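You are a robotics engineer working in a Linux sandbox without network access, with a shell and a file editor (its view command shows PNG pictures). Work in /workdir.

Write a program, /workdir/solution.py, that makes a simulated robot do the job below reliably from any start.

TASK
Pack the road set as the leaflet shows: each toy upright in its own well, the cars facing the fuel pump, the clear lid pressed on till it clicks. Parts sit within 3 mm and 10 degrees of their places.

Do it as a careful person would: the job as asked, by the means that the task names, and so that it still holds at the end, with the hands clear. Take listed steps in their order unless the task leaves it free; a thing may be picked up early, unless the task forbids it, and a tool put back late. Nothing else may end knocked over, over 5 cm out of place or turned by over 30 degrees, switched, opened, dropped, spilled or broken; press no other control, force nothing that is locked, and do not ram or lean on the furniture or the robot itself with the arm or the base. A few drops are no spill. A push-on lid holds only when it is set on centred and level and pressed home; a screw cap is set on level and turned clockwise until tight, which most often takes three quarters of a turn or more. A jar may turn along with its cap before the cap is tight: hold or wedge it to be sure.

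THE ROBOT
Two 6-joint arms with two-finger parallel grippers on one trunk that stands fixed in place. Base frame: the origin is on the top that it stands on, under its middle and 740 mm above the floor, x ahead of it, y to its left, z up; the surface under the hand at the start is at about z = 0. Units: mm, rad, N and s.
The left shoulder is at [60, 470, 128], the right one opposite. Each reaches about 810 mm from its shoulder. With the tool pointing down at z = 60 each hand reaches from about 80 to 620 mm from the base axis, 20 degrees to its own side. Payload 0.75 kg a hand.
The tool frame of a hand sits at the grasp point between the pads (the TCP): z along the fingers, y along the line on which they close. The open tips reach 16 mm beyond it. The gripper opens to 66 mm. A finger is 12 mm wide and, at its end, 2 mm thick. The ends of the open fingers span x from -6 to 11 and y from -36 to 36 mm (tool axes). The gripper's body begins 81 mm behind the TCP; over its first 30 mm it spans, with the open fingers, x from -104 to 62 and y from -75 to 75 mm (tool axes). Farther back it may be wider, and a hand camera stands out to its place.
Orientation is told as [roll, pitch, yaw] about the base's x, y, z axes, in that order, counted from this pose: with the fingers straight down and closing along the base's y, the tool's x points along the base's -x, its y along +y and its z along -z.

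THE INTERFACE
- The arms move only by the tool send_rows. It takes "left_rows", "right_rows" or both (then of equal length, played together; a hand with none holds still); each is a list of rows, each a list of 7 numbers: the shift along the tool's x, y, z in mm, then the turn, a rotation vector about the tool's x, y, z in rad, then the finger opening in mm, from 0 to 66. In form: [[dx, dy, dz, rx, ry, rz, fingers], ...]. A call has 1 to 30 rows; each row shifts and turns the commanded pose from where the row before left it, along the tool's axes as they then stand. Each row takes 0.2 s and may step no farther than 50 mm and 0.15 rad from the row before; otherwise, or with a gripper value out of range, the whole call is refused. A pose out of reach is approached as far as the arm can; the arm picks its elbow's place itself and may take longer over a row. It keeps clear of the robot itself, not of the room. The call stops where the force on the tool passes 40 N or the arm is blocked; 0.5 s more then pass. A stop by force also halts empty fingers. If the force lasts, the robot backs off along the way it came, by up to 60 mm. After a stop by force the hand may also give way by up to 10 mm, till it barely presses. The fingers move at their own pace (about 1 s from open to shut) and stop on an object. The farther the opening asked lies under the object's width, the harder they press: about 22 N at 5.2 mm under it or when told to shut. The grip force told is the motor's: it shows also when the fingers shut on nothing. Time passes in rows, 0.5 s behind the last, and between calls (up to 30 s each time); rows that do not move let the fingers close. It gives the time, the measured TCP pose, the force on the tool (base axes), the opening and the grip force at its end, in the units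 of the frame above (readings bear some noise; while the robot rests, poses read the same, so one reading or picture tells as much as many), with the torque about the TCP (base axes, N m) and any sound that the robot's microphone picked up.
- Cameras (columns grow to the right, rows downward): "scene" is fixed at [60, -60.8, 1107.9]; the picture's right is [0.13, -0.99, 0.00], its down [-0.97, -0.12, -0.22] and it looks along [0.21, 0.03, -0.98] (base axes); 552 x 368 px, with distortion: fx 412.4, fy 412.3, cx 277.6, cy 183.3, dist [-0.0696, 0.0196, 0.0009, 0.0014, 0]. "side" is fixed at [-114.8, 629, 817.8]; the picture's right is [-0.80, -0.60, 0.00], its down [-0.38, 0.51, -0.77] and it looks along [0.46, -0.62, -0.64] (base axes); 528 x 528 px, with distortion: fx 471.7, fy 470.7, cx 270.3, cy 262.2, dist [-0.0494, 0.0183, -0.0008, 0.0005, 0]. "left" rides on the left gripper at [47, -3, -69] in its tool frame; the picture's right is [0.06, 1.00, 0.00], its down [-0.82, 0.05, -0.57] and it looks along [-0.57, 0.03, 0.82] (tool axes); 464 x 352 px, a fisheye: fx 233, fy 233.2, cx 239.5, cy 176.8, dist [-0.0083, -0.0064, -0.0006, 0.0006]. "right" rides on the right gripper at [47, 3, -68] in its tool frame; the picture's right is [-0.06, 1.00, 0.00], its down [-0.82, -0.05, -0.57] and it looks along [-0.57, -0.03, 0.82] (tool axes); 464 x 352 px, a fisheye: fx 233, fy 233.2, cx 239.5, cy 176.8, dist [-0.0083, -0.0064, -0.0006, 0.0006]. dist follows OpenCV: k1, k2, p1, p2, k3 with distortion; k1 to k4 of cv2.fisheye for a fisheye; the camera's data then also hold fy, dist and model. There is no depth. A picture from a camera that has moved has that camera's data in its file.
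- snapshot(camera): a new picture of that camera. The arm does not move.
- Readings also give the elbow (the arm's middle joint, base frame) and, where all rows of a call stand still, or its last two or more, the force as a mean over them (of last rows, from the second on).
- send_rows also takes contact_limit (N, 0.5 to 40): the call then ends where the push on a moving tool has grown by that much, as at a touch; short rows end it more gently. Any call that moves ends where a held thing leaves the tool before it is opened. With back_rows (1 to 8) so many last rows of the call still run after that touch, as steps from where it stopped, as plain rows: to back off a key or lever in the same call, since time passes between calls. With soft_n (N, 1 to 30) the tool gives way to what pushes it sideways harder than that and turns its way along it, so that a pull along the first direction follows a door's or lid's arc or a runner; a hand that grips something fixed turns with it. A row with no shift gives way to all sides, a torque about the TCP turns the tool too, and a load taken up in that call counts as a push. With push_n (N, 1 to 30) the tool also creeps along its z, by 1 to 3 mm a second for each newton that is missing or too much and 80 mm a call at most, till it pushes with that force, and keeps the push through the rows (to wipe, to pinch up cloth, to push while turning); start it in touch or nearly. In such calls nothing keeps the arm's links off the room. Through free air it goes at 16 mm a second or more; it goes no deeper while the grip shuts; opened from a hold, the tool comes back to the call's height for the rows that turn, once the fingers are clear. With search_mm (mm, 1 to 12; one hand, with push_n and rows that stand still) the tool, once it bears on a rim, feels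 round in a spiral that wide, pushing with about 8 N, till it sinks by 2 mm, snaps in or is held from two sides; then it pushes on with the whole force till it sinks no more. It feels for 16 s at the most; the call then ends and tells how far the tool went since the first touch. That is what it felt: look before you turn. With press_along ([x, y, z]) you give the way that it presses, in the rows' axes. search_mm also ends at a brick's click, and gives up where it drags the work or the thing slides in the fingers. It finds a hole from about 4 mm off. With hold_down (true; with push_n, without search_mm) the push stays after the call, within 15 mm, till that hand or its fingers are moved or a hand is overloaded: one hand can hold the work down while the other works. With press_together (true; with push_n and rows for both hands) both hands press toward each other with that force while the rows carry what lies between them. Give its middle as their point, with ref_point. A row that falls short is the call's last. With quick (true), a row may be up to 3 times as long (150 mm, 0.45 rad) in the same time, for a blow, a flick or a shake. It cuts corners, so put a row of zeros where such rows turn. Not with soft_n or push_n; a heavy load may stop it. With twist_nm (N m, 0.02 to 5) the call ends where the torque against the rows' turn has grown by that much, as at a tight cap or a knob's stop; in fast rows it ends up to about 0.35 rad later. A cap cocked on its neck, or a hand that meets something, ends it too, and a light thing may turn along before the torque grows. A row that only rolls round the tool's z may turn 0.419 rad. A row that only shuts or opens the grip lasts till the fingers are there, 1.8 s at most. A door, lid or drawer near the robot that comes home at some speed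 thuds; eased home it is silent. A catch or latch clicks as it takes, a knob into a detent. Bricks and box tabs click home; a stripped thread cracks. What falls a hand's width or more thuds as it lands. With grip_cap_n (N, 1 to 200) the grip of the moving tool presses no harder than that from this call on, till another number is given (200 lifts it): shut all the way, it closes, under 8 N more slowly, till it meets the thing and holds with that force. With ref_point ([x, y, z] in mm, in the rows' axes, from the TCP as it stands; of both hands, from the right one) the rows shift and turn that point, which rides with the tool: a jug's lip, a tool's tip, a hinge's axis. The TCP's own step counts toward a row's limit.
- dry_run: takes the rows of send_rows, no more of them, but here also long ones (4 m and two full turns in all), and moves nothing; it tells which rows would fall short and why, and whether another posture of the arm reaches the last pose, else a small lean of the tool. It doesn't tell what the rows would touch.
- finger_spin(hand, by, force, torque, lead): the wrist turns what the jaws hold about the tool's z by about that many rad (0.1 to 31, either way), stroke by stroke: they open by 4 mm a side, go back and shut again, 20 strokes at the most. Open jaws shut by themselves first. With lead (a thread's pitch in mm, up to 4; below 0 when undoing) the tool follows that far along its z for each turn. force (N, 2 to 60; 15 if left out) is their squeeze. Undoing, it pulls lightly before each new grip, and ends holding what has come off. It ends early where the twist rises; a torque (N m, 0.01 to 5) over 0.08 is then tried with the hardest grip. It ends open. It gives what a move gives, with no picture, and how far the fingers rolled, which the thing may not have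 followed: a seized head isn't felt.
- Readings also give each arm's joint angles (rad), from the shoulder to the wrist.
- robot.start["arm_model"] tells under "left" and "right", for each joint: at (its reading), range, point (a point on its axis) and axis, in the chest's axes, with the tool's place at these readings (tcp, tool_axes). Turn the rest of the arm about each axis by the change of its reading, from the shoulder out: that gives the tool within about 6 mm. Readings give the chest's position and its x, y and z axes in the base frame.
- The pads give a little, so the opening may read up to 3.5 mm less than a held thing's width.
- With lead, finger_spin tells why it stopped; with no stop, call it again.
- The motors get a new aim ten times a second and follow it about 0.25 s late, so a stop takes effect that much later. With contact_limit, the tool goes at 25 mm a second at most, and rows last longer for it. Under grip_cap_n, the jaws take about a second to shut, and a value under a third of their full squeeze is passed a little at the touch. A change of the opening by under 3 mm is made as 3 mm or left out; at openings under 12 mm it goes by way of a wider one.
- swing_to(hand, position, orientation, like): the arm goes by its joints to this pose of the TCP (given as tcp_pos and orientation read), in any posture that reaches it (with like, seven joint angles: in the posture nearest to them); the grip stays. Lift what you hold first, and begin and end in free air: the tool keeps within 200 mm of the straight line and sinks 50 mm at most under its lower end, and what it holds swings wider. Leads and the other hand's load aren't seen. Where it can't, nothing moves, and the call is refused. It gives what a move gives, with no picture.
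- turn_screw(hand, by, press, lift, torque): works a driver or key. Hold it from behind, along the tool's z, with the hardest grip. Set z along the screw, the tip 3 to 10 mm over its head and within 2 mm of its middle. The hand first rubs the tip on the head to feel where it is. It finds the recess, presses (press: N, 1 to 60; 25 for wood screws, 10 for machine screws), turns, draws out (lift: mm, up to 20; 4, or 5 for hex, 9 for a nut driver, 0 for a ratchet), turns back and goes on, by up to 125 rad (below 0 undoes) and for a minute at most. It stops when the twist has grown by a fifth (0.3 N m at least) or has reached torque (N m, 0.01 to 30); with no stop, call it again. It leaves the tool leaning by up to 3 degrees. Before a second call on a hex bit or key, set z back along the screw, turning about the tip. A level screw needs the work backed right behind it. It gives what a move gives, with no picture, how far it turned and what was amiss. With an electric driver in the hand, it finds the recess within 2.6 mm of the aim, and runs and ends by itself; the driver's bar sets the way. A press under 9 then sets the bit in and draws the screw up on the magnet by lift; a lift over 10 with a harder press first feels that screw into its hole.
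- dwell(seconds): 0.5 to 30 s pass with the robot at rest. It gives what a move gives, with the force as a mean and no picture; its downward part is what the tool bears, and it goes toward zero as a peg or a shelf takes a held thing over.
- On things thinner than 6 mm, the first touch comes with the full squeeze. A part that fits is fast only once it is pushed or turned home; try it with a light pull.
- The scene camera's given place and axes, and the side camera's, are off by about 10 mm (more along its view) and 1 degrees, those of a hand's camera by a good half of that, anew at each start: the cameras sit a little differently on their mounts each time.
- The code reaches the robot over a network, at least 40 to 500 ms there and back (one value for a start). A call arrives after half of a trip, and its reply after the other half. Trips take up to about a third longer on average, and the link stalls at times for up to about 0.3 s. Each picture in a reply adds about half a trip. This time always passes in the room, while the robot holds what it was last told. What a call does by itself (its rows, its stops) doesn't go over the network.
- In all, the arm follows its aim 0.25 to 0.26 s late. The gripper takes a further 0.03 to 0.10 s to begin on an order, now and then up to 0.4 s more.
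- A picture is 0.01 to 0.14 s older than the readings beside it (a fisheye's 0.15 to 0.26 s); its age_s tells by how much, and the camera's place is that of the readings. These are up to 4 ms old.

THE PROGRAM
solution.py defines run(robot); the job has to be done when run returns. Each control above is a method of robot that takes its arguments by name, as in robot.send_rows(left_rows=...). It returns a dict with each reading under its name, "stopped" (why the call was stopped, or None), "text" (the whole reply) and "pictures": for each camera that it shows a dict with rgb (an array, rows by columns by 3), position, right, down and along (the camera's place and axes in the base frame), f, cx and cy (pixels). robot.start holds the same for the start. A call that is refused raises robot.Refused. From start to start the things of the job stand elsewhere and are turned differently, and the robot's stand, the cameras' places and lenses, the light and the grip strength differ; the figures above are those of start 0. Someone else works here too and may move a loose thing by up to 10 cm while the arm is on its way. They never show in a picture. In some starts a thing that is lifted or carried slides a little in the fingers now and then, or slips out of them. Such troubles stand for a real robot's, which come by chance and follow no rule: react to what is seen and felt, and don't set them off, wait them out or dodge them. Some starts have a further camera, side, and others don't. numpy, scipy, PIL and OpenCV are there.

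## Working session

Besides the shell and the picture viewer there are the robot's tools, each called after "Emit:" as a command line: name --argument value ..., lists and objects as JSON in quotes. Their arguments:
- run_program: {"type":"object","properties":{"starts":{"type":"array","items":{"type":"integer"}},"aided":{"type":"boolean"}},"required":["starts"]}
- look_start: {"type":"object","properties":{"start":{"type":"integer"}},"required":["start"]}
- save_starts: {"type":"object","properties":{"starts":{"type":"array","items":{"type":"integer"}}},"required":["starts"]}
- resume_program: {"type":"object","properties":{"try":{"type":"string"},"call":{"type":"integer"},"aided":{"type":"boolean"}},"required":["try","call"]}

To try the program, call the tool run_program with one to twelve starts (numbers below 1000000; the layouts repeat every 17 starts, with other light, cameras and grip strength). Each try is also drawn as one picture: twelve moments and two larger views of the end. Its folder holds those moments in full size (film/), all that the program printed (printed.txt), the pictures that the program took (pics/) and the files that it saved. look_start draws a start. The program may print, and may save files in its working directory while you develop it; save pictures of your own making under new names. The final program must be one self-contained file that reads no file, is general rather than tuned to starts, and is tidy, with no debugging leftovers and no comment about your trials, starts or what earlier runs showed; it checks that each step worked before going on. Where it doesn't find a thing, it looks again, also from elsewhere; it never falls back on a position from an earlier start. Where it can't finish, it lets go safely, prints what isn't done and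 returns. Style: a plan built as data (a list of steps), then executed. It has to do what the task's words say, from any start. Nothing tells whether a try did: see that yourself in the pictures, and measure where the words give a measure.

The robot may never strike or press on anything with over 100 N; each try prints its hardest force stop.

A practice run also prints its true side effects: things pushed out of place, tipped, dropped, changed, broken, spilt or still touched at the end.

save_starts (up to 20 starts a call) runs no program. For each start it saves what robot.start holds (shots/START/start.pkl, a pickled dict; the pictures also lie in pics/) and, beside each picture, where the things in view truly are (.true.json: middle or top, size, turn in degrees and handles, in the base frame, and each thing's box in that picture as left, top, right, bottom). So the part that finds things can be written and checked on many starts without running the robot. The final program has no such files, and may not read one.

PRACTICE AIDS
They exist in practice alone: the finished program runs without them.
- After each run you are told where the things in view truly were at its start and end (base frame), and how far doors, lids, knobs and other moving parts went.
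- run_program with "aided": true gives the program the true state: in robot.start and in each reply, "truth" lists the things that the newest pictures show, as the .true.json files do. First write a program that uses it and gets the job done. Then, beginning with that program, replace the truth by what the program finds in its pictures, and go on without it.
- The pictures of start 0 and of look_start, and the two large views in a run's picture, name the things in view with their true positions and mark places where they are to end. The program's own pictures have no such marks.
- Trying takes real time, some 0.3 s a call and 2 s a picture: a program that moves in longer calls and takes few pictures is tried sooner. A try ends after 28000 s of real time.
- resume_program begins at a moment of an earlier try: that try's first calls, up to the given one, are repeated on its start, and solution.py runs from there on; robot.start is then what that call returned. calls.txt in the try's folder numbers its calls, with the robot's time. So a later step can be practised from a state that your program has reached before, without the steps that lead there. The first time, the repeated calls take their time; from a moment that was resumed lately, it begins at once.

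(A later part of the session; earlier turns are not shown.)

Emit:
run_program --starts '[403,421,439,457,475,493,511,529,547,565,583,601]'

```text
start 403: the program ran to its end; ended at 1143 s after 586 calls; force stops 0; side effects: none; picture: runs/021_start403/film.png
truly, at the start (base frame, mm): road set base middle [341.0, 16.0, 20.0], turned -90.0 degrees; traffic cone middle [471.0, -73.0, 31.0], turned -169.0 degrees; traffic cone middle [454.0, -322.0, 31.0], turned 151.0 degrees; traffic cone middle [511.0, -262.0, 22.0], turned -176.0 degrees; traffic cone middle [424.0, -371.0, 31.0], turned -48.0 degrees; stop sign middle [391.0, -168.0, 37.0], turned 165.0 degrees; arrow sign middle [458.0, -425.0, 37.0], turned 21.0 degrees; road barrier middle [300.0, -211.0, 28.0], turned -48.0 degrees; toy drum middle [406.0, -318.0, 28.0], turned -72.0 degrees; road barrier middle [350.0, -312.0, 28.0], turned -38.0 degrees; toy drum middle [330.0, -464.0, 13.0], turned -179.0 degrees; traffic light middle [304.0, -365.0, 39.0], turned 129.0 degrees; little red car middle [210.0, -377.0, 24.0], turned 55.0 degrees; little blue car middle [184.0, -97.0, 24.0], turned 101.0 degrees; little green car middle [131.0, -267.0, 15.0], turned 24.0 degrees; fuel pump middle [294.0, -481.0, 8.0], turned 39.0 degrees
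truly, at the end (base frame, mm): road set base middle [340.0, 15.0, 20.0], turned -91.0 degrees; traffic cone middle [395.0, 124.0, 35.0], turned 90.0 degrees; traffic cone middle [393.0, -52.0, 35.0], turned -88.0 degrees; traffic cone middle [393.0, -96.0, 35.0], turned -91.0 degrees; traffic cone middle [395.0, 79.0, 35.0], turned -1.0 degrees; stop sign middle [394.0, 36.0, 41.0], turned -91.0 degrees; arrow sign middle [393.0, -8.0, 41.0], turned 89.0 degrees; road barrier middle [342.0, 113.0, 32.0], turned -91.0 degrees; toy drum middle [340.0, 59.0, 32.0], turned -99.0 degrees; road barrier middle [337.0, -83.0, 32.0], turned 89.0 degrees; toy drum middle [340.0, -29.0, 32.0], turned -34.0 degrees; traffic light middle [340.0, 15.0, 43.0], turned -1.0 degrees; little red car middle [287.0, 114.0, 28.0], turned -92.0 degrees; little blue car middle [287.0, 42.0, 28.0], turned -91.0 degrees; little green car middle [285.0, -31.0, 28.0], turned -91.0 degrees; fuel pump middle [283.0, -95.0, 41.0], turned 89.0 degrees
The set is packed and the lid has clicked home.

start 421: the program ran to its end; ended at 928 s after 493 calls; force stops 0; side effects: none; picture: runs/021_start421/film.png
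truly, at the start (base frame, mm): road set base middle [358.0, 87.0, 20.0], turned -9.0 degrees; traffic cone middle [474.0, -65.0, 31.0], turned 117.0 degrees; traffic cone middle [352.0, -219.0, 31.0], turned -89.0 degrees; traffic cone middle [473.0, -215.0, 31.0], turned 19.0 degrees; traffic cone middle [420.0, -259.0, 31.0], turned 126.0 degrees; stop sign middle [476.0, -140.0, 37.0], turned 85.0 degrees; arrow sign middle [513.0, -384.0, 28.0], turned 56.0 degrees; road barrier middle [301.0, -120.0, 28.0], turned -12.0 degrees; toy drum middle [356.0, -281.0, 28.0], turned -177.0 degrees; road barrier middle [312.0, -297.0, 28.0], turned -105.0 degrees; toy drum middle [412.0, -185.0, 28.0], turned -15.0 degrees; traffic light middle [496.0, -273.0, 39.0], turned -112.0 degrees; little red car middle [184.0, -251.0, 24.0], turned 83.0 degrees; little blue car middle [90.0, -109.0, 15.0], turned 118.0 degrees; little green car middle [142.0, 0.0, 15.0], turned 31.0 degrees; fuel pump middle [186.0, -148.0, 37.0], turned 155.0 degrees
truly, at the end (base frame, mm): road set base middle [357.0, 87.0, 20.0], turned -9.0 degrees; traffic cone middle [475.0, 123.0, 35.0], turned 172.0 degrees; traffic cone middle [301.0, 151.0, 35.0], turned -98.0 degrees; traffic cone middle [256.0, 157.0, 35.0], turned 172.0 degrees; traffic cone middle [430.0, 129.0, 35.0], turned 82.0 degrees; stop sign middle [343.0, 143.0, 41.0], turned 172.0 degrees; arrow sign middle [387.0, 137.0, 41.0], turned 172.0 degrees; road barrier middle [455.0, 72.0, 32.0], turned -9.0 degrees; toy drum middle [401.0, 81.0, 32.0], turned 126.0 degrees; road barrier middle [260.0, 101.0, 32.0], turned -9.0 degrees; toy drum middle [314.0, 93.0, 32.0], turned 22.0 degrees; traffic light middle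 [358.0, 87.0, 43.0], turned -9.0 degrees; little red car middle [252.0, 48.0, 28.0], turned -9.0 degrees; little blue car middle [323.0, 36.0, 28.0], turned -9.0 degrees; little green car middle [395.0, 26.0, 28.0], turned -9.0 degrees; fuel pump middle [458.0, 17.0, 41.0], turned -9.0 degrees
The set is packed and the lid has clicked home.

start 439: the program ran to its end; ended at 879 s after 455 calls; force stops 0; side effects: none; picture: runs/021_start439/film.png
truly, at the start (base frame, mm): road set base middle [354.0, 20.0, 20.0], turned -90.0 degrees; traffic cone middle [477.0, 59.0, 31.0], turned -24.0 degrees; traffic cone middle [434.0, -262.0, 31.0], turned -144.0 degrees; traffic cone middle [397.0, -338.0, 31.0], turned -97.0 degrees; traffic cone middle [473.0, -425.0, 31.0], turned 120.0 degrees; stop sign middle [492.0, -2.0, 37.0], turned -176.0 degrees; arrow sign middle [467.0, -376.0, 37.0], turned 138.0 degrees; road barrier middle [311.0, -232.0, 28.0], turned -158.0 degrees; toy drum middle [495.0, -248.0, 28.0], turned 157.0 degrees; road barrier middle [316.0, -427.0, 28.0], turned -175.0 degrees; toy drum middle [369.0, -243.0, 28.0], turned 120.0 degrees; traffic light middle [295.0, -354.0, 39.0], turned -54.0 degrees; little red car middle [239.0, -256.0, 24.0], turned -81.0 degrees; little blue car middle [72.0, -315.0, 15.0], turned 113.0 degrees; little green car middle [184.0, 53.0, 24.0], turned -111.0 degrees; fuel pump middle [142.0, -204.0, 8.0], turned -33.0 degrees
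truly, at the end (base frame, mm): road set base middle [353.0, 19.0, 20.0], turned -90.0 degrees; traffic cone middle [407.0, 129.0, 35.0], turned 0.0 degrees; traffic cone middle [407.0, -47.0, 35.0], turned 0.0 degrees; traffic cone middle [408.0, -90.0, 35.0], turned 91.0 degrees; traffic cone middle [406.0, 85.0, 35.0], turned 90.0 degrees; stop sign middle [406.0, 41.0, 41.0], turned -89.0 degrees; arrow sign middle [407.0, -3.0, 41.0], turned -90.0 degrees; road barrier middle [354.0, -78.0, 32.0], turned -90.0 degrees; toy drum middle [352.0, -26.0, 32.0], turned 144.0 degrees; road barrier middle [353.0, 118.0, 32.0], turned 90.0 degrees; toy drum middle [353.0, 64.0, 32.0], turned 56.0 degrees; traffic light middle [352.0, 18.0, 43.0], turned -180.0 degrees; little red car middle [297.0, 117.0, 28.0], turned -90.0 degrees; little blue car middle [299.0, 45.0, 28.0], turned -89.0 degrees; little green car middle [299.0, -28.0, 28.0], turned -90.0 degrees; fuel pump middle [299.0, -92.0, 41.0], turned 90.0 degrees
pack toy 3 of the leaflet's step 1: the cone is not where it was
The set is packed and the lid has clicked home.

start 457: the program ran to its end; ended at 25 s after 14 calls; force stops 0; side effects: none; picture: runs/021_start457/film.png
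truly, at the start (base frame, mm): road set base middle [386.0, 39.0, 20.0], turned -93.0 degrees; traffic cone middle [454.0, -180.0, 31.0], turned -102.0 degrees; traffic cone middle [375.0, -444.0, 22.0], turned -92.0 degrees; traffic cone middle [456.0, -256.0, 31.0], turned 165.0 degrees; traffic cone middle [402.0, -266.0, 31.0], turned -89.0 degrees; stop sign middle [358.0, -149.0, 37.0], turned 34.0 degrees; arrow sign middle [363.0, -240.0, 37.0], turned -174.0 degrees; road barrier middle [304.0, -200.0, 28.0], turned -96.0 degrees; toy drum middle [476.0, -413.0, 28.0], turned -96.0 degrees; road barrier middle [333.0, -327.0, 28.0], turned 72.0 degrees; toy drum middle [390.0, -317.0, 28.0], turned -98.0 degrees; traffic light middle [493.0, -327.0, 39.0], turned -83.0 degrees; little red car middle [121.0, 33.0, 15.0], turned -92.0 degrees; little blue car middle [50.0, -318.0, 15.0], turned 99.0 degrees; little green car middle [229.0, -10.0, 24.0], turned -162.0 degrees; fuel pump middle [143.0, -263.0, 8.0], turned -92.0 degrees
truly, at the end (base frame, mm): road set base middle [386.0, 39.0, 20.0], turned -93.0 degrees; traffic cone middle [454.0, -180.0, 31.0], turned -102.0 degrees; traffic cone middle [375.0, -444.0, 22.0], turned -92.0 degrees; traffic cone middle [456.0, -256.0, 31.0], turned 165.0 degrees; traffic cone middle [402.0, -266.0, 31.0], turned -89.0 degrees; stop sign middle [358.0, -149.0, 37.0], turned 34.0 degrees; arrow sign middle [363.0, -240.0, 37.0], turned -174.0 degrees; road barrier middle [304.0, -200.0, 28.0], turned -96.0 degrees; toy drum middle [476.0, -413.0, 28.0], turned -96.0 degrees; road barrier middle [333.0, -327.0, 28.0], turned 72.0 degrees; toy drum middle [390.0, -317.0, 28.0], turned -98.0 degrees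; traffic light middle [493.0, -327.0, 39.0], turned -83.0 degrees; little red car middle [121.0, 33.0, 15.0], turned -92.0 degrees; little blue car middle [50.0, -318.0, 15.0], turned 99.0 degrees; little green car middle [229.0, -10.0, 24.0], turned -162.0 degrees; fuel pump middle [143.0, -263.0, 8.0], turned -92.0 degrees
clear the view: the left arm was stopped: stopped in row 22 (left hand): the arm was blocked; the commanded pose is now the measured one
clear the view: a move is out of the arm's reach
clear the view: a move is out of the arm's reach
clear the view: a move is out of the arm's reach
Not done: clear the view; calibrate on the base; survey the table; pack toy 1 of the leaflet's step 1; pack toy 2 of the leaflet's step 1; pack toy 3 of the leaflet's step 1; pack toy 4 of the leaflet's step 1; pack toy 1 of the leaflet's step 2; pack toy 2 of the leaflet's step 2; pack toy 1 of the leaflet's step 3; pack toy 2 of the leaflet's step 3; pack toy 3 of the leaflet's step 3; pack toy 1 of the leaflet's step 4; pack toy 2 of the leaflet's step 4; pack toy 1 of the leaflet's step 5; pack toy 2 of the leaflet's step 5; pack toy 3 of the leaflet's step 5; pack toy 4 of the leaflet's step 5; check that each toy sits in its well; press the lid on
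Toys not packed: cone, cone, cone, cone, stop sign, arrow sign, barrier, barrier, traffic light, drum, drum, red car, blue car, green car, fuel pump
take the hands away: a move is out of the arm's reach
take the hands away: a move is out of the arm's reach
take the hands away: a move is out of the arm's reach
take the hands away: a move is out of the arm's reach

start 475: the program ran to its end; ended at 926 s after 470 calls; force stops 0; side effects: none; picture: runs/021_start475/film.png
truly, at the start (base frame, mm): road set base middle [354.0, 20.0, 20.0], turned -90.0 degrees; traffic cone middle [480.0, 66.0, 31.0], turned 63.0 degrees; traffic cone middle [374.0, -266.0, 31.0], turned 17.0 degrees; traffic cone middle [490.0, -340.0, 31.0], turned 12.0 degrees; traffic cone middle [486.0, -408.0, 31.0], turned 89.0 degrees; stop sign middle [487.0, -29.0, 37.0], turned 179.0 degrees; arrow sign middle [498.0, -259.0, 37.0], turned -74.0 degrees; road barrier middle [379.0, -219.0, 28.0], turned 6.0 degrees; toy drum middle [336.0, -377.0, 28.0], turned 148.0 degrees; road barrier middle [398.0, -314.0, 28.0], turned -176.0 degrees; toy drum middle [399.0, -352.0, 28.0], turned 4.0 degrees; traffic light middle [443.0, -380.0, 39.0], turned 163.0 degrees; little red car middle [146.0, -276.0, 13.0], turned 111.0 degrees; little blue car middle [257.0, -170.0, 24.0], turned -23.0 degrees; little green car middle [142.0, 0.0, 15.0], turned 27.0 degrees; fuel pump middle [71.0, -180.0, 28.0], turned 18.0 degrees
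truly, at the end (base frame, mm): road set base middle [354.0, 20.0, 20.0], turned -90.0 degrees; traffic cone middle [408.0, 130.0, 35.0], turned 90.0 degrees; traffic cone middle [408.0, -46.0, 35.0], turned 180.0 degrees; traffic cone middle [408.0, -90.0, 35.0], turned -180.0 degrees; traffic cone middle [407.0, 85.0, 35.0], turned 90.0 degrees; stop sign middle [408.0, 42.0, 41.0], turned -91.0 degrees; arrow sign middle [408.0, -3.0, 41.0], turned 89.0 degrees; road barrier middle [354.0, 117.0, 32.0], turned 89.0 degrees; toy drum middle [353.0, 65.0, 32.0], turned 101.0 degrees; road barrier middle [353.0, -79.0, 32.0], turned -90.0 degrees; toy drum middle [353.0, -25.0, 32.0], turned -108.0 degrees; traffic light middle [353.0, 20.0, 43.0], turned 180.0 degrees; little red car middle [299.0, 118.0, 28.0], turned -90.0 degrees; little blue car middle [299.0, 46.0, 28.0], turned -90.0 degrees; little green car middle [299.0, -25.0, 28.0], turned -90.0 degrees; fuel pump middle [300.0, -90.0, 41.0], turned 90.0 degrees
The set is packed and the lid has clicked home.

start 493: the program ran to its end; ended at 1123 s after 519 calls; force stops 0; side effects: none; picture: runs/021_start493/film.png
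truly, at the start (base frame, mm): road set base middle [355.0, 66.0, 20.0], turned -91.0 degrees; traffic cone middle [481.0, -146.0, 31.0], turned -87.0 degrees; traffic cone middle [485.0, -233.0, 31.0], turned -176.0 degrees; traffic cone middle [422.0, -287.0, 31.0], turned 145.0 degrees; traffic cone middle [413.0, -354.0, 31.0], turned -153.0 degrees; stop sign middle [480.0, -76.0, 37.0], turned 21.0 degrees; arrow sign middle [393.0, -201.0, 37.0], turned 36.0 degrees; road barrier middle [299.0, -181.0, 28.0], turned 173.0 degrees; toy drum middle [373.0, -271.0, 28.0], turned -91.0 degrees; road barrier middle [349.0, -374.0, 28.0], turned 43.0 degrees; toy drum middle [490.0, -381.0, 28.0], turned 11.0 degrees; traffic light middle [357.0, -320.0, 39.0], turned 15.0 degrees; little red car middle [283.0, -271.0, 24.0], turned 142.0 degrees; little blue car middle [146.0, -253.0, 15.0], turned -110.0 degrees; little green car middle [56.0, -103.0, 15.0], turned -176.0 degrees; fuel pump middle [97.0, 29.0, 28.0], turned -136.0 degrees
truly, at the end (base frame, mm): road set base middle [354.0, 64.0, 20.0], turned -91.0 degrees; traffic cone middle [407.0, -2.0, 35.0], turned -92.0 degrees; traffic cone middle [406.0, -47.0, 35.0], turned -89.0 degrees; traffic cone middle [410.0, 172.0, 35.0], turned 0.0 degrees; traffic cone middle [410.0, 130.0, 35.0], turned 179.0 degrees; stop sign middle [408.0, 85.0, 41.0], turned 89.0 degrees; arrow sign middle [408.0, 42.0, 41.0], turned -92.0 degrees; road barrier middle [357.0, 163.0, 32.0], turned -91.0 degrees; toy drum middle [355.0, 107.0, 32.0], turned -113.0 degrees; road barrier middle [351.0, -35.0, 32.0], turned 88.0 degrees; toy drum middle [352.0, 20.0, 32.0], turned 17.0 degrees; traffic light middle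 [354.0, 65.0, 43.0], turned -1.0 degrees; little red car middle [302.0, 164.0, 28.0], turned -91.0 degrees; little blue car middle [300.0, 92.0, 28.0], turned -91.0 degrees; little green car middle [299.0, 19.0, 28.0], turned -91.0 degrees; fuel pump middle [298.0, -44.0, 41.0], turned -91.0 degrees
pack toy 2 of the leaflet's step 1: the cone is not where it was
pack toy 2 of the leaflet's step 5: the right arm was stopped: stopped in row 5 (right hand): the held thing left the tool; the commanded pose is now the measured one
pack toy 3 of the leaflet's step 5: the right arm was stopped: stopped in row 9 (right hand): the held thing left the tool; the commanded pose is now the measured one
The set is packed and the lid has clicked home.

start 511: the program ran to its end; ended at 999 s after 553 calls; force stops 0; side effects: none; picture: runs/021_start511/film.png
truly, at the start (base frame, mm): road set base middle [354.0, 20.0, 20.0], turned -90.0 degrees; traffic cone middle [496.0, -103.0, 31.0], turned -97.0 degrees; traffic cone middle [328.0, -360.0, 31.0], turned 1.0 degrees; traffic cone middle [466.0, -445.0, 27.0], turned -129.0 degrees; traffic cone middle [454.0, -384.0, 31.0], turned -75.0 degrees; stop sign middle [442.0, -164.0, 37.0], turned -63.0 degrees; arrow sign middle [423.0, -316.0, 37.0], turned 153.0 degrees; road barrier middle [339.0, -194.0, 28.0], turned 77.0 degrees; toy drum middle [300.0, -459.0, 13.0], turned -5.0 degrees; road barrier middle [304.0, -295.0, 28.0], turned -84.0 degrees; toy drum middle [395.0, -235.0, 28.0], turned -21.0 degrees; traffic light middle [357.0, -322.0, 39.0], turned 163.0 degrees; little red car middle [168.0, -335.0, 21.0], turned -61.0 degrees; little blue car middle [204.0, -89.0, 24.0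], turned -22.0 degrees; little green car middle [186.0, -34.0, 24.0], turned -5.0 degrees; fuel pump middle [253.0, -331.0, 37.0], turned 168.0 degrees
truly, at the end (base frame, mm): road set base middle [354.0, 20.0, 20.0], turned -90.0 degrees; traffic cone middle [408.0, -46.0, 35.0], turned -91.0 degrees; traffic cone middle [408.0, 86.0, 35.0], turned 2.0 degrees; traffic cone middle [408.0, -90.0, 35.0], turned -90.0 degrees; traffic cone middle [407.0, 130.0, 35.0], turned -89.0 degrees; stop sign middle [409.0, 41.0, 41.0], turned 90.0 degrees; arrow sign middle [408.0, -3.0, 41.0], turned -90.0 degrees; road barrier middle [354.0, -79.0, 32.0], turned 90.0 degrees; toy drum middle [353.0, -25.0, 32.0], turned 169.0 degrees; road barrier middle [353.0, 117.0, 32.0], turned 90.0 degrees; toy drum middle [353.0, 64.0, 32.0], turned -54.0 degrees; traffic light middle [354.0, 20.0, 43.0], turned 0.0 degrees; little red car middle [300.0, 118.0, 28.0], turned -89.0 degrees; little blue car middle [299.0, 46.0, 28.0], turned -90.0 degrees; little green car middle [300.0, -26.0, 28.0], turned -90.0 degrees; fuel pump middle [301.0, -90.0, 41.0], turned -90.0 degrees
pack toy 1 of the leaflet's step 1: the right arm was stopped: stopped in row 11 (right hand): the held thing left the tool; the commanded pose is now the measured one
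pack toy 3 of the leaflet's step 3: the right arm was stopped: stopped in row 5 (right hand): the held thing left the tool; the commanded pose is now the measured one
pack toy 1 of the leaflet's step 5: the right arm was stopped: stopped in row 4 (right hand): the held thing left the tool; the commanded pose is now the measured one
The set is packed and the lid has clicked home.

start 529: the program ran to its end; ended at 970 s after 432 calls; force stops 0; side effects: none; picture: runs/021_start529/film.png
truly, at the start (base frame, mm): road set base middle [354.0, 20.0, 20.0], turned -90.0 degrees; traffic cone middle [485.0, 36.0, 31.0], turned -22.0 degrees; traffic cone middle [481.0, -321.0, 31.0], turned -172.0 degrees; traffic cone middle [377.0, -325.0, 31.0], turned 8.0 degrees; traffic cone middle [348.0, -428.0, 31.0], turned 79.0 degrees; stop sign middle [378.0, -200.0, 37.0], turned -120.0 degrees; arrow sign middle [490.0, -372.0, 37.0], turned -16.0 degrees; road barrier middle [484.0, -102.0, 28.0], turned -120.0 degrees; toy drum middle [493.0, -263.0, 28.0], turned -1.0 degrees; road barrier middle [350.0, -375.0, 28.0], turned -3.0 degrees; toy drum middle [425.0, -383.0, 28.0], turned 99.0 degrees; traffic light middle [343.0, -281.0, 39.0], turned -180.0 degrees; little red car middle [207.0, -332.0, 24.0], turned 4.0 degrees; little blue car middle [216.0, -96.0, 24.0], turned -170.0 degrees; little green car middle [110.0, 54.0, 15.0], turned 90.0 degrees; fuel pump middle [226.0, -222.0, 37.0], turned 87.0 degrees
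truly, at the end (base frame, mm): road set base middle [353.0, 19.0, 20.0], turned -90.0 degrees; traffic cone middle [409.0, 129.0, 35.0], turned 0.0 degrees; traffic cone middle [408.0, -90.0, 35.0], turned 0.0 degrees; traffic cone middle [407.0, -47.0, 35.0], turned 180.0 degrees; traffic cone middle [407.0, 86.0, 35.0], turned 90.0 degrees; stop sign middle [407.0, 40.0, 41.0], turned 90.0 degrees; arrow sign middle [406.0, -4.0, 41.0], turned 89.0 degrees; road barrier middle [354.0, 116.0, 32.0], turned -91.0 degrees; toy drum middle [353.0, -26.0, 32.0], turned 168.0 degrees; road barrier middle [353.0, -79.0, 32.0], turned 89.0 degrees; toy drum middle [353.0, 63.0, 32.0], turned 54.0 degrees; traffic light middle [354.0, 20.0, 43.0], turned -1.0 degrees; little red car middle [299.0, 118.0, 28.0], turned -90.0 degrees; little blue car middle [300.0, 46.0, 28.0], turned -90.0 degrees; little green car middle [299.0, -26.0, 28.0], turned -90.0 degrees; fuel pump middle [299.0, -90.0, 41.0], turned 90.0 degrees
The set is packed and the lid has clicked home.

start 547: the program ran to its end; ended at 899 s after 456 calls; force stops 0; side effects: none; picture: runs/021_start547/film.png
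truly, at the start (base frame, mm): road set base middle [354.0, 20.0, 20.0], turned -90.0 degrees; traffic cone middle [473.0, -164.0, 31.0], turned -140.0 degrees; traffic cone middle [454.0, -248.0, 31.0], turned -93.0 degrees; traffic cone middle [420.0, -425.0, 31.0], turned 152.0 degrees; traffic cone middle [387.0, -358.0, 31.0], turned 16.0 degrees; stop sign middle [394.0, -166.0, 37.0], turned -57.0 degrees; arrow sign middle [413.0, -286.0, 37.0], turned -12.0 degrees; road barrier middle [459.0, -209.0, 28.0], turned -179.0 degrees; toy drum middle [532.0, -248.0, 13.0], turned -90.0 degrees; road barrier middle [304.0, -295.0, 28.0], turned -84.0 degrees; toy drum middle [494.0, -454.0, 13.0], turned 0.0 degrees; traffic light middle [496.0, -325.0, 39.0], turned 129.0 degrees; little red car middle [209.0, -113.0, 24.0], turned -37.0 degrees; little blue car middle [122.0, -44.0, 15.0], turned -154.0 degrees; little green car middle [205.0, -34.0, 24.0], turned 159.0 degrees; fuel pump middle [127.0, -186.0, 11.0], turned 13.0 degrees
truly, at the end (base frame, mm): road set base middle [354.0, 19.0, 20.0], turned -90.0 degrees; traffic cone middle [408.0, -90.0, 35.0], turned -90.0 degrees; traffic cone middle [409.0, -46.0, 35.0], turned -90.0 degrees; traffic cone middle [408.0, 130.0, 35.0], turned 90.0 degrees; traffic cone middle [408.0, 86.0, 35.0], turned 0.0 degrees; stop sign middle [409.0, 41.0, 41.0], turned -90.0 degrees; arrow sign middle [407.0, -3.0, 41.0], turned 90.0 degrees; road barrier middle [354.0, -78.0, 32.0], turned -90.0 degrees; toy drum middle [353.0, -26.0, 32.0], turned -79.0 degrees; road barrier middle [355.0, 118.0, 32.0], turned 90.0 degrees; toy drum middle [354.0, 63.0, 32.0], turned -124.0 degrees; traffic light middle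 [353.0, 20.0, 43.0], turned -90.0 degrees; little red car middle [300.0, 117.0, 28.0], turned -90.0 degrees; little blue car middle [299.0, 46.0, 28.0], turned -90.0 degrees; little green car middle [299.0, -27.0, 28.0], turned -90.0 degrees; fuel pump middle [300.0, -91.0, 41.0], turned 90.0 degrees
The set is packed and the lid has clicked home.

start 565: the program ran to its end; ended at 1203 s after 573 calls; force stops 0; side effects: none; picture: runs/021_start565/film.png
truly, at the start (base frame, mm): road set base middle [354.0, 20.0, 20.0], turned -90.0 degrees; traffic cone middle [408.0, -190.0, 31.0], turned -7.0 degrees; traffic cone middle [406.0, -317.0, 31.0], turned -19.0 degrees; traffic cone middle [382.0, -378.0, 31.0], turned -112.0 degrees; traffic cone middle [466.0, -341.0, 31.0], turned 118.0 degrees; stop sign middle [487.0, 80.0, 37.0], turned 64.0 degrees; arrow sign middle [472.0, -265.0, 37.0], turned -178.0 degrees; road barrier middle [343.0, -209.0, 28.0], turned -78.0 degrees; toy drum middle [506.0, -465.0, 13.0], turned 12.0 degrees; road barrier middle [304.0, -295.0, 28.0], turned -84.0 degrees; toy drum middle [382.0, -269.0, 28.0], turned -58.0 degrees; traffic light middle [414.0, -424.0, 39.0], turned -122.0 degrees; little red car middle [97.0, -215.0, 15.0], turned -14.0 degrees; little blue car middle [191.0, -176.0, 24.0], turned 50.0 degrees; little green car middle [122.0, -19.0, 15.0], turned -97.0 degrees; fuel pump middle [217.0, -483.0, 11.0], turned -119.0 degrees
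truly, at the end (base frame, mm): road set base middle [353.0, 18.0, 20.0], turned -90.0 degrees; traffic cone middle [407.0, 128.0, 35.0], turned 88.0 degrees; traffic cone middle [408.0, 84.0, 35.0], turned 93.0 degrees; traffic cone middle [407.0, -47.0, 35.0], turned -180.0 degrees; traffic cone middle [407.0, -91.0, 35.0], turned 91.0 degrees; stop sign middle [408.0, 41.0, 41.0], turned 90.0 degrees; arrow sign middle [407.0, -4.0, 41.0], turned -90.0 degrees; road barrier middle [354.0, -80.0, 32.0], turned -89.0 degrees; toy drum middle [354.0, -26.0, 32.0], turned 160.0 degrees; road barrier middle [354.0, 117.0, 32.0], turned 90.0 degrees; toy drum middle [354.0, 61.0, 32.0], turned -122.0 degrees; traffic light middle [353.0, 18.0, 43.0], turned 180.0 degrees; little red car middle [300.0, 117.0, 28.0], turned -90.0 degrees; little blue car middle [300.0, 45.0, 28.0], turned -90.0 degrees; little green car middle [299.0, -28.0, 28.0], turned -90.0 degrees; fuel pump middle [299.0, -92.0, 41.0], turned -90.0 degrees
pack toy 4 of the leaflet's step 1: the right arm was stopped: stopped in row 4 (right hand): the held thing left the tool; the commanded pose is now the measured one
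pack toy 4 of the leaflet's step 1: the fingers missed the cone
pack toy 2 of the leaflet's step 2: the right arm was stopped: stopped in row 3 (right hand): the held thing left the tool; the commanded pose is now the measured one
pack toy 3 of the leaflet's step 3: the right arm was stopped: stopped in row 5 (right hand): the held thing left the tool; the commanded pose is now the measured one
The set is packed and the lid has clicked home.

start 583: the program ran to its end; ended at 1000 s after 453 calls; force stops 0; side effects: none; picture: runs/021_start583/film.png
truly, at the start (base frame, mm): road set base middle [354.0, 20.0, 20.0], turned -90.0 degrees; traffic cone middle [486.0, -67.0, 31.0], turned 19.0 degrees; traffic cone middle [454.0, -248.0, 31.0], turned -93.0 degrees; traffic cone middle [454.0, -316.0, 31.0], turned -84.0 degrees; traffic cone middle [467.0, -422.0, 31.0], turned 69.0 degrees; stop sign middle [347.0, -159.0, 37.0], turned 43.0 degrees; arrow sign middle [359.0, -347.0, 37.0], turned -81.0 degrees; road barrier middle [482.0, 25.0, 28.0], turned -91.0 degrees; toy drum middle [379.0, -294.0, 28.0], turned -118.0 degrees; road barrier middle [462.0, -364.0, 28.0], turned 173.0 degrees; toy drum middle [390.0, -414.0, 28.0], turned 49.0 degrees; traffic light middle [335.0, -391.0, 39.0], turned 128.0 degrees; little red car middle [106.0, -215.0, 15.0], turned 90.0 degrees; little blue car middle [189.0, -422.0, 24.0], turned -122.0 degrees; little green car middle [91.0, 62.0, 15.0], turned 129.0 degrees; fuel pump middle [185.0, -270.0, 37.0], turned -31.0 degrees
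truly, at the end (base frame, mm): road set base middle [354.0, 20.0, 20.0], turned -90.0 degrees; traffic cone middle [408.0, 129.0, 35.0], turned 90.0 degrees; traffic cone middle [408.0, -90.0, 35.0], turned -180.0 degrees; traffic cone middle [408.0, 86.0, 35.0], turned 89.0 degrees; traffic cone middle [408.0, -46.0, 35.0], turned 89.0 degrees; stop sign middle [407.0, 41.0, 41.0], turned -91.0 degrees; arrow sign middle [408.0, -2.0, 41.0], turned 90.0 degrees; road barrier middle [355.0, 119.0, 32.0], turned -90.0 degrees; toy drum middle [353.0, 63.0, 32.0], turned 51.0 degrees; road barrier middle [354.0, -77.0, 32.0], turned 90.0 degrees; toy drum middle [354.0, -24.0, 32.0], turned 121.0 degrees; traffic light middle [354.0, 20.0, 43.0], turned 0.0 degrees; little red car middle [299.0, 117.0, 28.0], turned -90.0 degrees; little blue car middle [300.0, 46.0, 28.0], turned -90.0 degrees; little green car middle [300.0, -27.0, 28.0], turned -90.0 degrees; fuel pump middle [300.0, -90.0, 41.0], turned 89.0 degrees
The set is packed and the lid has clicked home.

start 601: the program ran to its end; ended at 905 s after 464 calls; force stops 0; side effects: none; picture: runs/021_start601/film.png
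truly, at the start (base frame, mm): road set base middle [354.0, 20.0, 20.0], turned -90.0 degrees; traffic cone middle [476.0, -26.0, 31.0], turned -112.0 degrees; traffic cone middle [513.0, -423.0, 22.0], turned 90.0 degrees; traffic cone middle [441.0, -469.0, 9.0], turned -159.0 degrees; traffic cone middle [479.0, -350.0, 31.0], turned 11.0 degrees; stop sign middle [441.0, -216.0, 37.0], turned 31.0 degrees; arrow sign middle [379.0, -248.0, 37.0], turned -81.0 degrees; road barrier middle [341.0, -184.0, 28.0], turned -172.0 degrees; toy drum middle [359.0, -346.0, 28.0], turned 120.0 degrees; road barrier middle [304.0, -329.0, 28.0], turned 108.0 degrees; toy drum middle [302.0, -259.0, 28.0], turned -154.0 degrees; traffic light middle [329.0, -410.0, 39.0], turned -113.0 degrees; little red car middle [88.0, -303.0, 15.0], turned -96.0 degrees; little blue car middle [178.0, -303.0, 24.0], turned 146.0 degrees; little green car middle [188.0, -162.0, 24.0], turned 66.0 degrees; fuel pump middle [93.0, -227.0, 28.0], turned 27.0 degrees
truly, at the end (base frame, mm): road set base middle [354.0, 19.0, 20.0], turned -90.0 degrees; traffic cone middle [408.0, 130.0, 35.0], turned -89.0 degrees; traffic cone middle [408.0, 86.0, 35.0], turned 90.0 degrees; traffic cone middle [407.0, -91.0, 35.0], turned -89.0 degrees; traffic cone middle [408.0, -47.0, 35.0], turned 89.0 degrees; stop sign middle [408.0, 40.0, 41.0], turned 88.0 degrees; arrow sign middle [408.0, -4.0, 41.0], turned 90.0 degrees; road barrier middle [354.0, -79.0, 32.0], turned -90.0 degrees; toy drum middle [355.0, -26.0, 32.0], turned 179.0 degrees; road barrier middle [354.0, 117.0, 32.0], turned -91.0 degrees; toy drum middle [354.0, 64.0, 32.0], turned 141.0 degrees; traffic light middle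 [353.0, 19.0, 43.0], turned 180.0 degrees; little red car middle [300.0, 118.0, 28.0], turned -91.0 degrees; little blue car middle [300.0, 45.0, 28.0], turned -90.0 degrees; little green car middle [299.0, -26.0, 28.0], turned -89.0 degrees; fuel pump middle [299.0, -91.0, 41.0], turned 90.0 degrees
The set is packed and the lid has clicked home.
```

```bash
cd /workdir; ls runs/021_start457 runs/021_start457/film; cut -c1-600 runs/021_start457/calls.txt; cat src/40_arm.py
```

```text
runs/021_start457:
calls.txt
film
film.png
pics
printed.txt
solution.py

runs/021_start457/film:
00_0s.png
01_0s.png
02_5s.png
03_5s.png
04_5s.png
05_15s.png
06_15s.png
07_21s.png
08_21s.png
09_21s.png
10_25s.png
11_25s.png
1 0.9 s swing_to
2 2.4 s send_rows
3 3.6 s swing_to
4 5.3 s send_rows
5 7.8 s send_rows
6 8.9 s swing_to
7 14.7 s send_rows
8 16.2 s send_rows
9 17.7 s send_rows
10 19.1 s send_rows
11 20.6 s send_rows
12 22.1 s send_rows
13 23.6 s send_rows
14 25.1 s send_rows
# ---------------------------------------------------------------- the arms

OPEN = 66.0
WRIST_TO_TOOL = np.array([[0.0, 0, 1], [0, 1, 0], [-1, 0, 0]])
JOINT_LOW = np.array([-2.9, -1.6, 0.55, -2.9, 0.2, -2.93])
JOINT_HIGH = np.array([2.9, 1.15, 3.0, 2.9, 2.13, 2.93])
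# A joint rests SAG per N m of weight beyond its aim, and trails it by its friction.
SAG = np.array([0, 2.5, 2.1, 5.0, 3.0, 0]) * 1e-3
FRICTION = np.array([5.3, 3.3, 2.7, 2.0, 2.0, 4.3]) * 1e-3
FRICTION_PER_LOAD = np.array([0, 1.25, 1.2, 3.0, 3.0, 0]) * 1e-3
LINK_MASSES = np.array([0.79, 0.32, 0.41, 0.12, 0.85])


class Arm:
    """Kinematics, calibration and friction-compensated motion of one arm.

    Joint angles and poses are the true ones: what is read, plus the calibrated offsets."""

    def __init__(self, robot, name):
        self.robot, self.name = robot, name
        start = robot.start
        model = start["arm_model"][name]
        points = np.array(model["point"])
        self.side = 1 if points[0, 1] > 0 else -1
        self.shoulder = points[1] + start["chest position"]
        self.upper, self.fore = np.linalg.norm(points[[3, 5]] - points[[1, 3]], axis=1)
        self.hand = np.linalg.norm(model["tcp"] - points[5])
        self.crank = np.arctan2((points[3] - points[1]) @ unit((points[5] - points[1]) * [1, 1, 0]),
                                points[3, 2] - points[1, 2]) - model["at"][1]
        self.offsets = np.zeros(6)
        self.white = self.held = self.grip = self.taken_from = None
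        self.reply = start
        self.opening = OPEN
        self.anchored = self.clicked = False
        self.aim = self.goal = self.joints
        self.trail = np.zeros(6)
        first = start["pictures"].get(name) or robot.snapshot(camera=name)["pictures"][name]
        self.mount = self.read_mount = inv(self.pose) @ Picture(first).pose

    # Kinematics.

    def links(self, q):
        """Elbow, wrist, tool pose and joint axes for joint angles (one set or a stack)."""
        q = np.asarray(q, float)
        waist = axis_turns(2, q[..., 0])
        elbow = self.shoulder + (waist @ axis_turns(1, q[..., 1] + self.crank))[..., 2] * self.upper
        fore = waist @ axis_turns(1, q[..., 1] + q[..., 2] - np.pi / 2)
        wrist = elbow + fore[..., 0] * self.fore
        bent = fore @ axis_turns(0, q[..., 3]) @ axis_turns(1, q[..., 4])
        tool = frames(bent @ axis_turns(0, q[..., 5]) @ WRIST_TO_TOOL, wrist + bent[..., 0] * self.hand)
        axes = [waist[..., 2], waist[..., 1], waist[..., 1], fore[..., 0], bent[..., 1], bent[..., 0]]
        return elbow, wrist, tool, axes

    def forward(self, q):
        return self.links(q)[2]

    def inverse(self, pose):
        """Joint angles for a tool pose (one or a stack), with the elbow up."""
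        wrist = pose[..., :3, 3] - pose[..., :3, 2] * self.hand - self.shoulder
        out = np.hypot(wrist[..., 0], wrist[..., 1])
        far = np.hypot(out, wrist[..., 2])
        a, b = self.upper, self.fore
        waist = np.arctan2(wrist[..., 1], wrist[..., 0])
        at_shoulder = np.arccos(np.clip((a * a + far * far - b * b) / (2 * a * far), -1, 1))
        shoulder = np.arctan2(out, wrist[..., 2]) - at_shoulder - self.crank
        elbow = np.arccos(np.clip((far * far - a * a - b * b) / (2 * a * b), -1, 1)) + self.crank
        fore = axis_turns(2, waist) @ axis_turns(1, shoulder + elbow - np.pi / 2)
        rest = np.swapaxes(fore, -1, -2) @ pose[..., :3, :3] @ WRIST_TO_TOOL.T
        return np.stack([waist, shoulder, elbow, np.arctan2(rest[..., 1, 0], -rest[..., 2, 0]),
                         np.arccos(np.clip(rest[..., 0, 0], -1, 1)), np.arctan2(rest[..., 0, 1], rest[..., 0, 2])], -1)

    def room(self, q):
        """How far the joints stay from their limits (rad); below 0 they are out of range."""
        read = q - self.offsets
        return np.minimum(read - JOINT_LOW, JOINT_HIGH - read).min(-1)

    def within_reach(self, pose, margin=0.05):
        """The pose, drawn toward the shoulder and lowered a little if the arm needs that."""
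        inward = unit((self.shoulder - pose[:3, 3]) * [1, 1, 0]) - 0.3 * Z
        trials = np.array([shift(inward * way) @ pose for way in range(0, 130, 10)])
        return trials[np.minimum(self.room(self.inverse(trials)), margin).argmax()]

    def slack(self, q):
        """Each joint's sag under the arm's weight, and its friction (rad)."""
        elbow, wrist, tool, axes = self.links(q)
        pivots = [self.shoulder, self.shoulder, elbow, wrist, wrist, wrist]
        centres = np.array([self.shoulder + 0.7 * (elbow - self.shoulder), elbow + 0.35 * (wrist - elbow),
                            elbow + 0.84 * (wrist - elbow), wrist + 45 * tool[:3, 2], wrist + 95 * tool[:3, 2]])
        torque = np.zeros(6)
        for j in range(1, 6):
            lever = LINK_MASSES[j - 1:] @ (centres[j - 1:] - pivots[j])
            torque[j] = -9.81e-3 * (axes[j][0] * lever[1] - axes[j][1] * lever[0])
        return SAG * torque, FRICTION + FRICTION_PER_LOAD * abs(torque)

    # Readings.

    @property
    def joints(self):
        turn = Rotation.from_euler("xyz", self.reply[f"{self.name}_orientation"]).as_matrix()
        return self.inverse(frame(turn, self.reply[f"{self.name}_tcp_pos"]) @ TOOL_DOWN) + self.offsets

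    @property
    def pose(self):
        return self.forward(self.joints)

    @property
    def width(self):
        return self.reply[f"{self.name}_width"]

    def look(self):
        picture = Picture(self.robot.snapshot(camera=self.name)["pictures"][self.name])
        picture.arm, picture.opening, picture.white = self, self.width, self.white
        picture.joints, picture.pose = self.joints - self.offsets, self.pose @ self.mount
        return picture

    # Motion.

    def heed(self, reply):
        self.reply = reply
        heard = str(reply.get("heard"))
        if self.held and self.held.name == "lid" and ("snap" in heard or "click" in heard):
            self.clicked = True
        if reply["stopped"]:
            self.goal, self.aim, self.anchored = self.joints, self.joints - self.offsets, False
            raise Trouble(f"the {self.name} arm was stopped: {reply['stopped']}")

    def restate_aim(self):
        """Give the motors their aim outright: rows only add to it, and the robot clips it near its limits."""
        pose = self.forward(self.aim)
        angles = Rotation.from_matrix((pose @ TOOL_DOWN)[:3, :3]).as_euler("xyz")
        self.heed(self.robot.swing_to(hand=self.name, position=pose[:3, 3].tolist(), orientation=angles.tolist(),
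                                      like=self.reply[f"{self.name}_joint angles"]))

    def anchor(self):
        """Give the motors a known aim, right where the arm is."""
        self.goal, self.trail = self.joints, np.zeros(6)
        self.aim = self.goal - self.offsets - self.slack(self.goal)[0]
        self.restate_aim()
        self.anchored = True

    def row_to(self, q):
        """The row that takes the joints to q, aiming ahead by their friction."""
        sag, friction = self.slack(q)
        self.trail = np.clip(self.trail + (q - self.goal) / 0.0015, -1, 1)
        aim = q - self.offsets - sag + self.trail * friction
        row = difference(self.forward(self.aim), self.forward(aim)).tolist() + [float(self.opening)]
        self.goal, self.aim = q, aim
        return row

    def send(self, rows, **options):
        for first in range(0, len(rows), 30):
            self.heed(self.robot.send_rows(**{f"{self.name}_rows": rows[first:first + 30]}, **options))

    def run(self, path, speed=34.0, rest=0):
        """Move through joint positions at speed mm a row, then stand for some rows."""
        rows = []
        for q in path:
            start = self.goal
            poses = self.forward(np.linspace(start, q, 9))
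            length = 8 * np.linalg.norm(np.diff(poses[:, :3, 3], axis=0), axis=1).max()
            turn = 8 * np.linalg.norm(rotvec(poses[:-1].transpose(0, 2, 1) @ poses[1:]), axis=1).max()
            count = int(np.ceil(max(length / speed, turn / min(0.115, speed / 120), 1e-6)))
            rows += [self.row_to(start + (q - start) * (i + 1) / count) for i in range(count)]
        self.send(rows + [[0.0] * 6 + [float(self.opening)]] * rest)

    def line(self, poses, step, start=None):
        """Joint positions along straight lines through the poses, from the start or else from the present goal."""
        path, start = [], self.forward(self.goal) if start is None else start
        for pose in poses:
            change = difference(start, pose)
            length, turn = np.linalg.norm(change[:3]), np.linalg.norm(change[3:])
            count = int(np.ceil(max(length / step, turn / min(0.1, step / 80), 1e-6)))
            path += [self.inverse(between(start, pose, (i + 1) / count)) for i in range(count)]
            start = pose
        return path

    def rise(self, height, **options):
        """Go straight up, and then a little toward the shoulder where the reach ends."""
        start = self.forward(self.goal)
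        self.move(*(self.within_reach(shift(Z * height * part) @ start, 0) for part in (1 / 3, 2 / 3, 1)), **options)

    def move(self, *poses, speed=20.0, rest=0):
        """Move along straight lines through tool poses."""
        path = self.line(poses, speed * 0.98)
        if self.room(np.array(path)).min() < -0.05 or abs(np.diff([self.goal] + path, axis=0)).max() > 0.9:
            raise Trouble("a move is out of the arm's reach")
        self.run(path, speed, rest)

    def set_fingers(self, opening, **options):
        self.opening = float(np.clip(opening, 0, OPEN))
        self.send([[0.0] * 6 + [self.opening]] * 2, **options)
```

View /workdir/runs/021_start457/film.png

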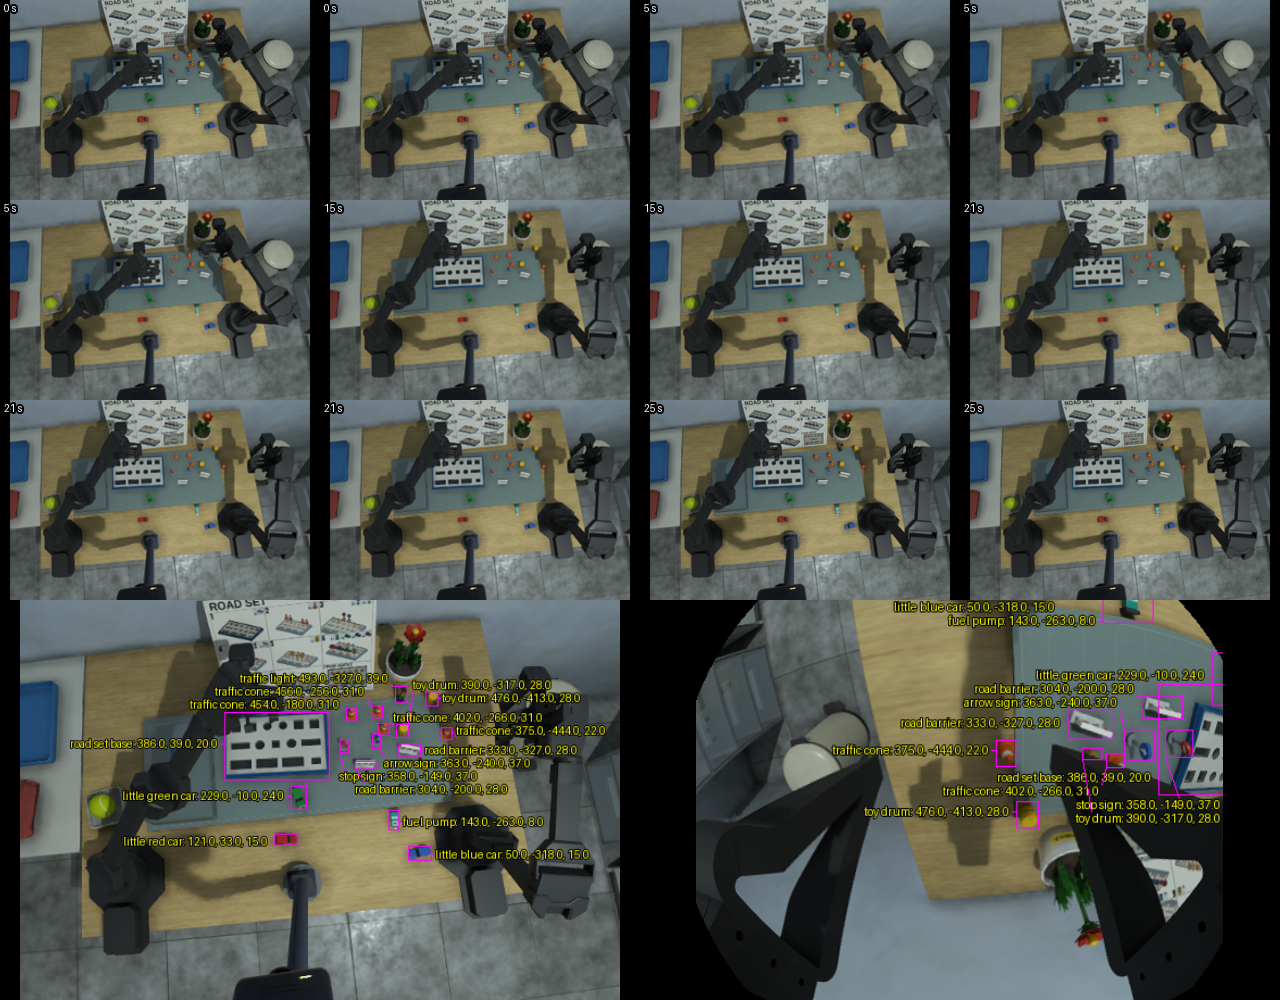

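Emit:
save_starts --starts '[457]'

```text
shots/457: start.pkl, pics/000_scene.true.json, pics/000_right.true.json, pics/000_left.true.json, pics/000_side.true.json
```

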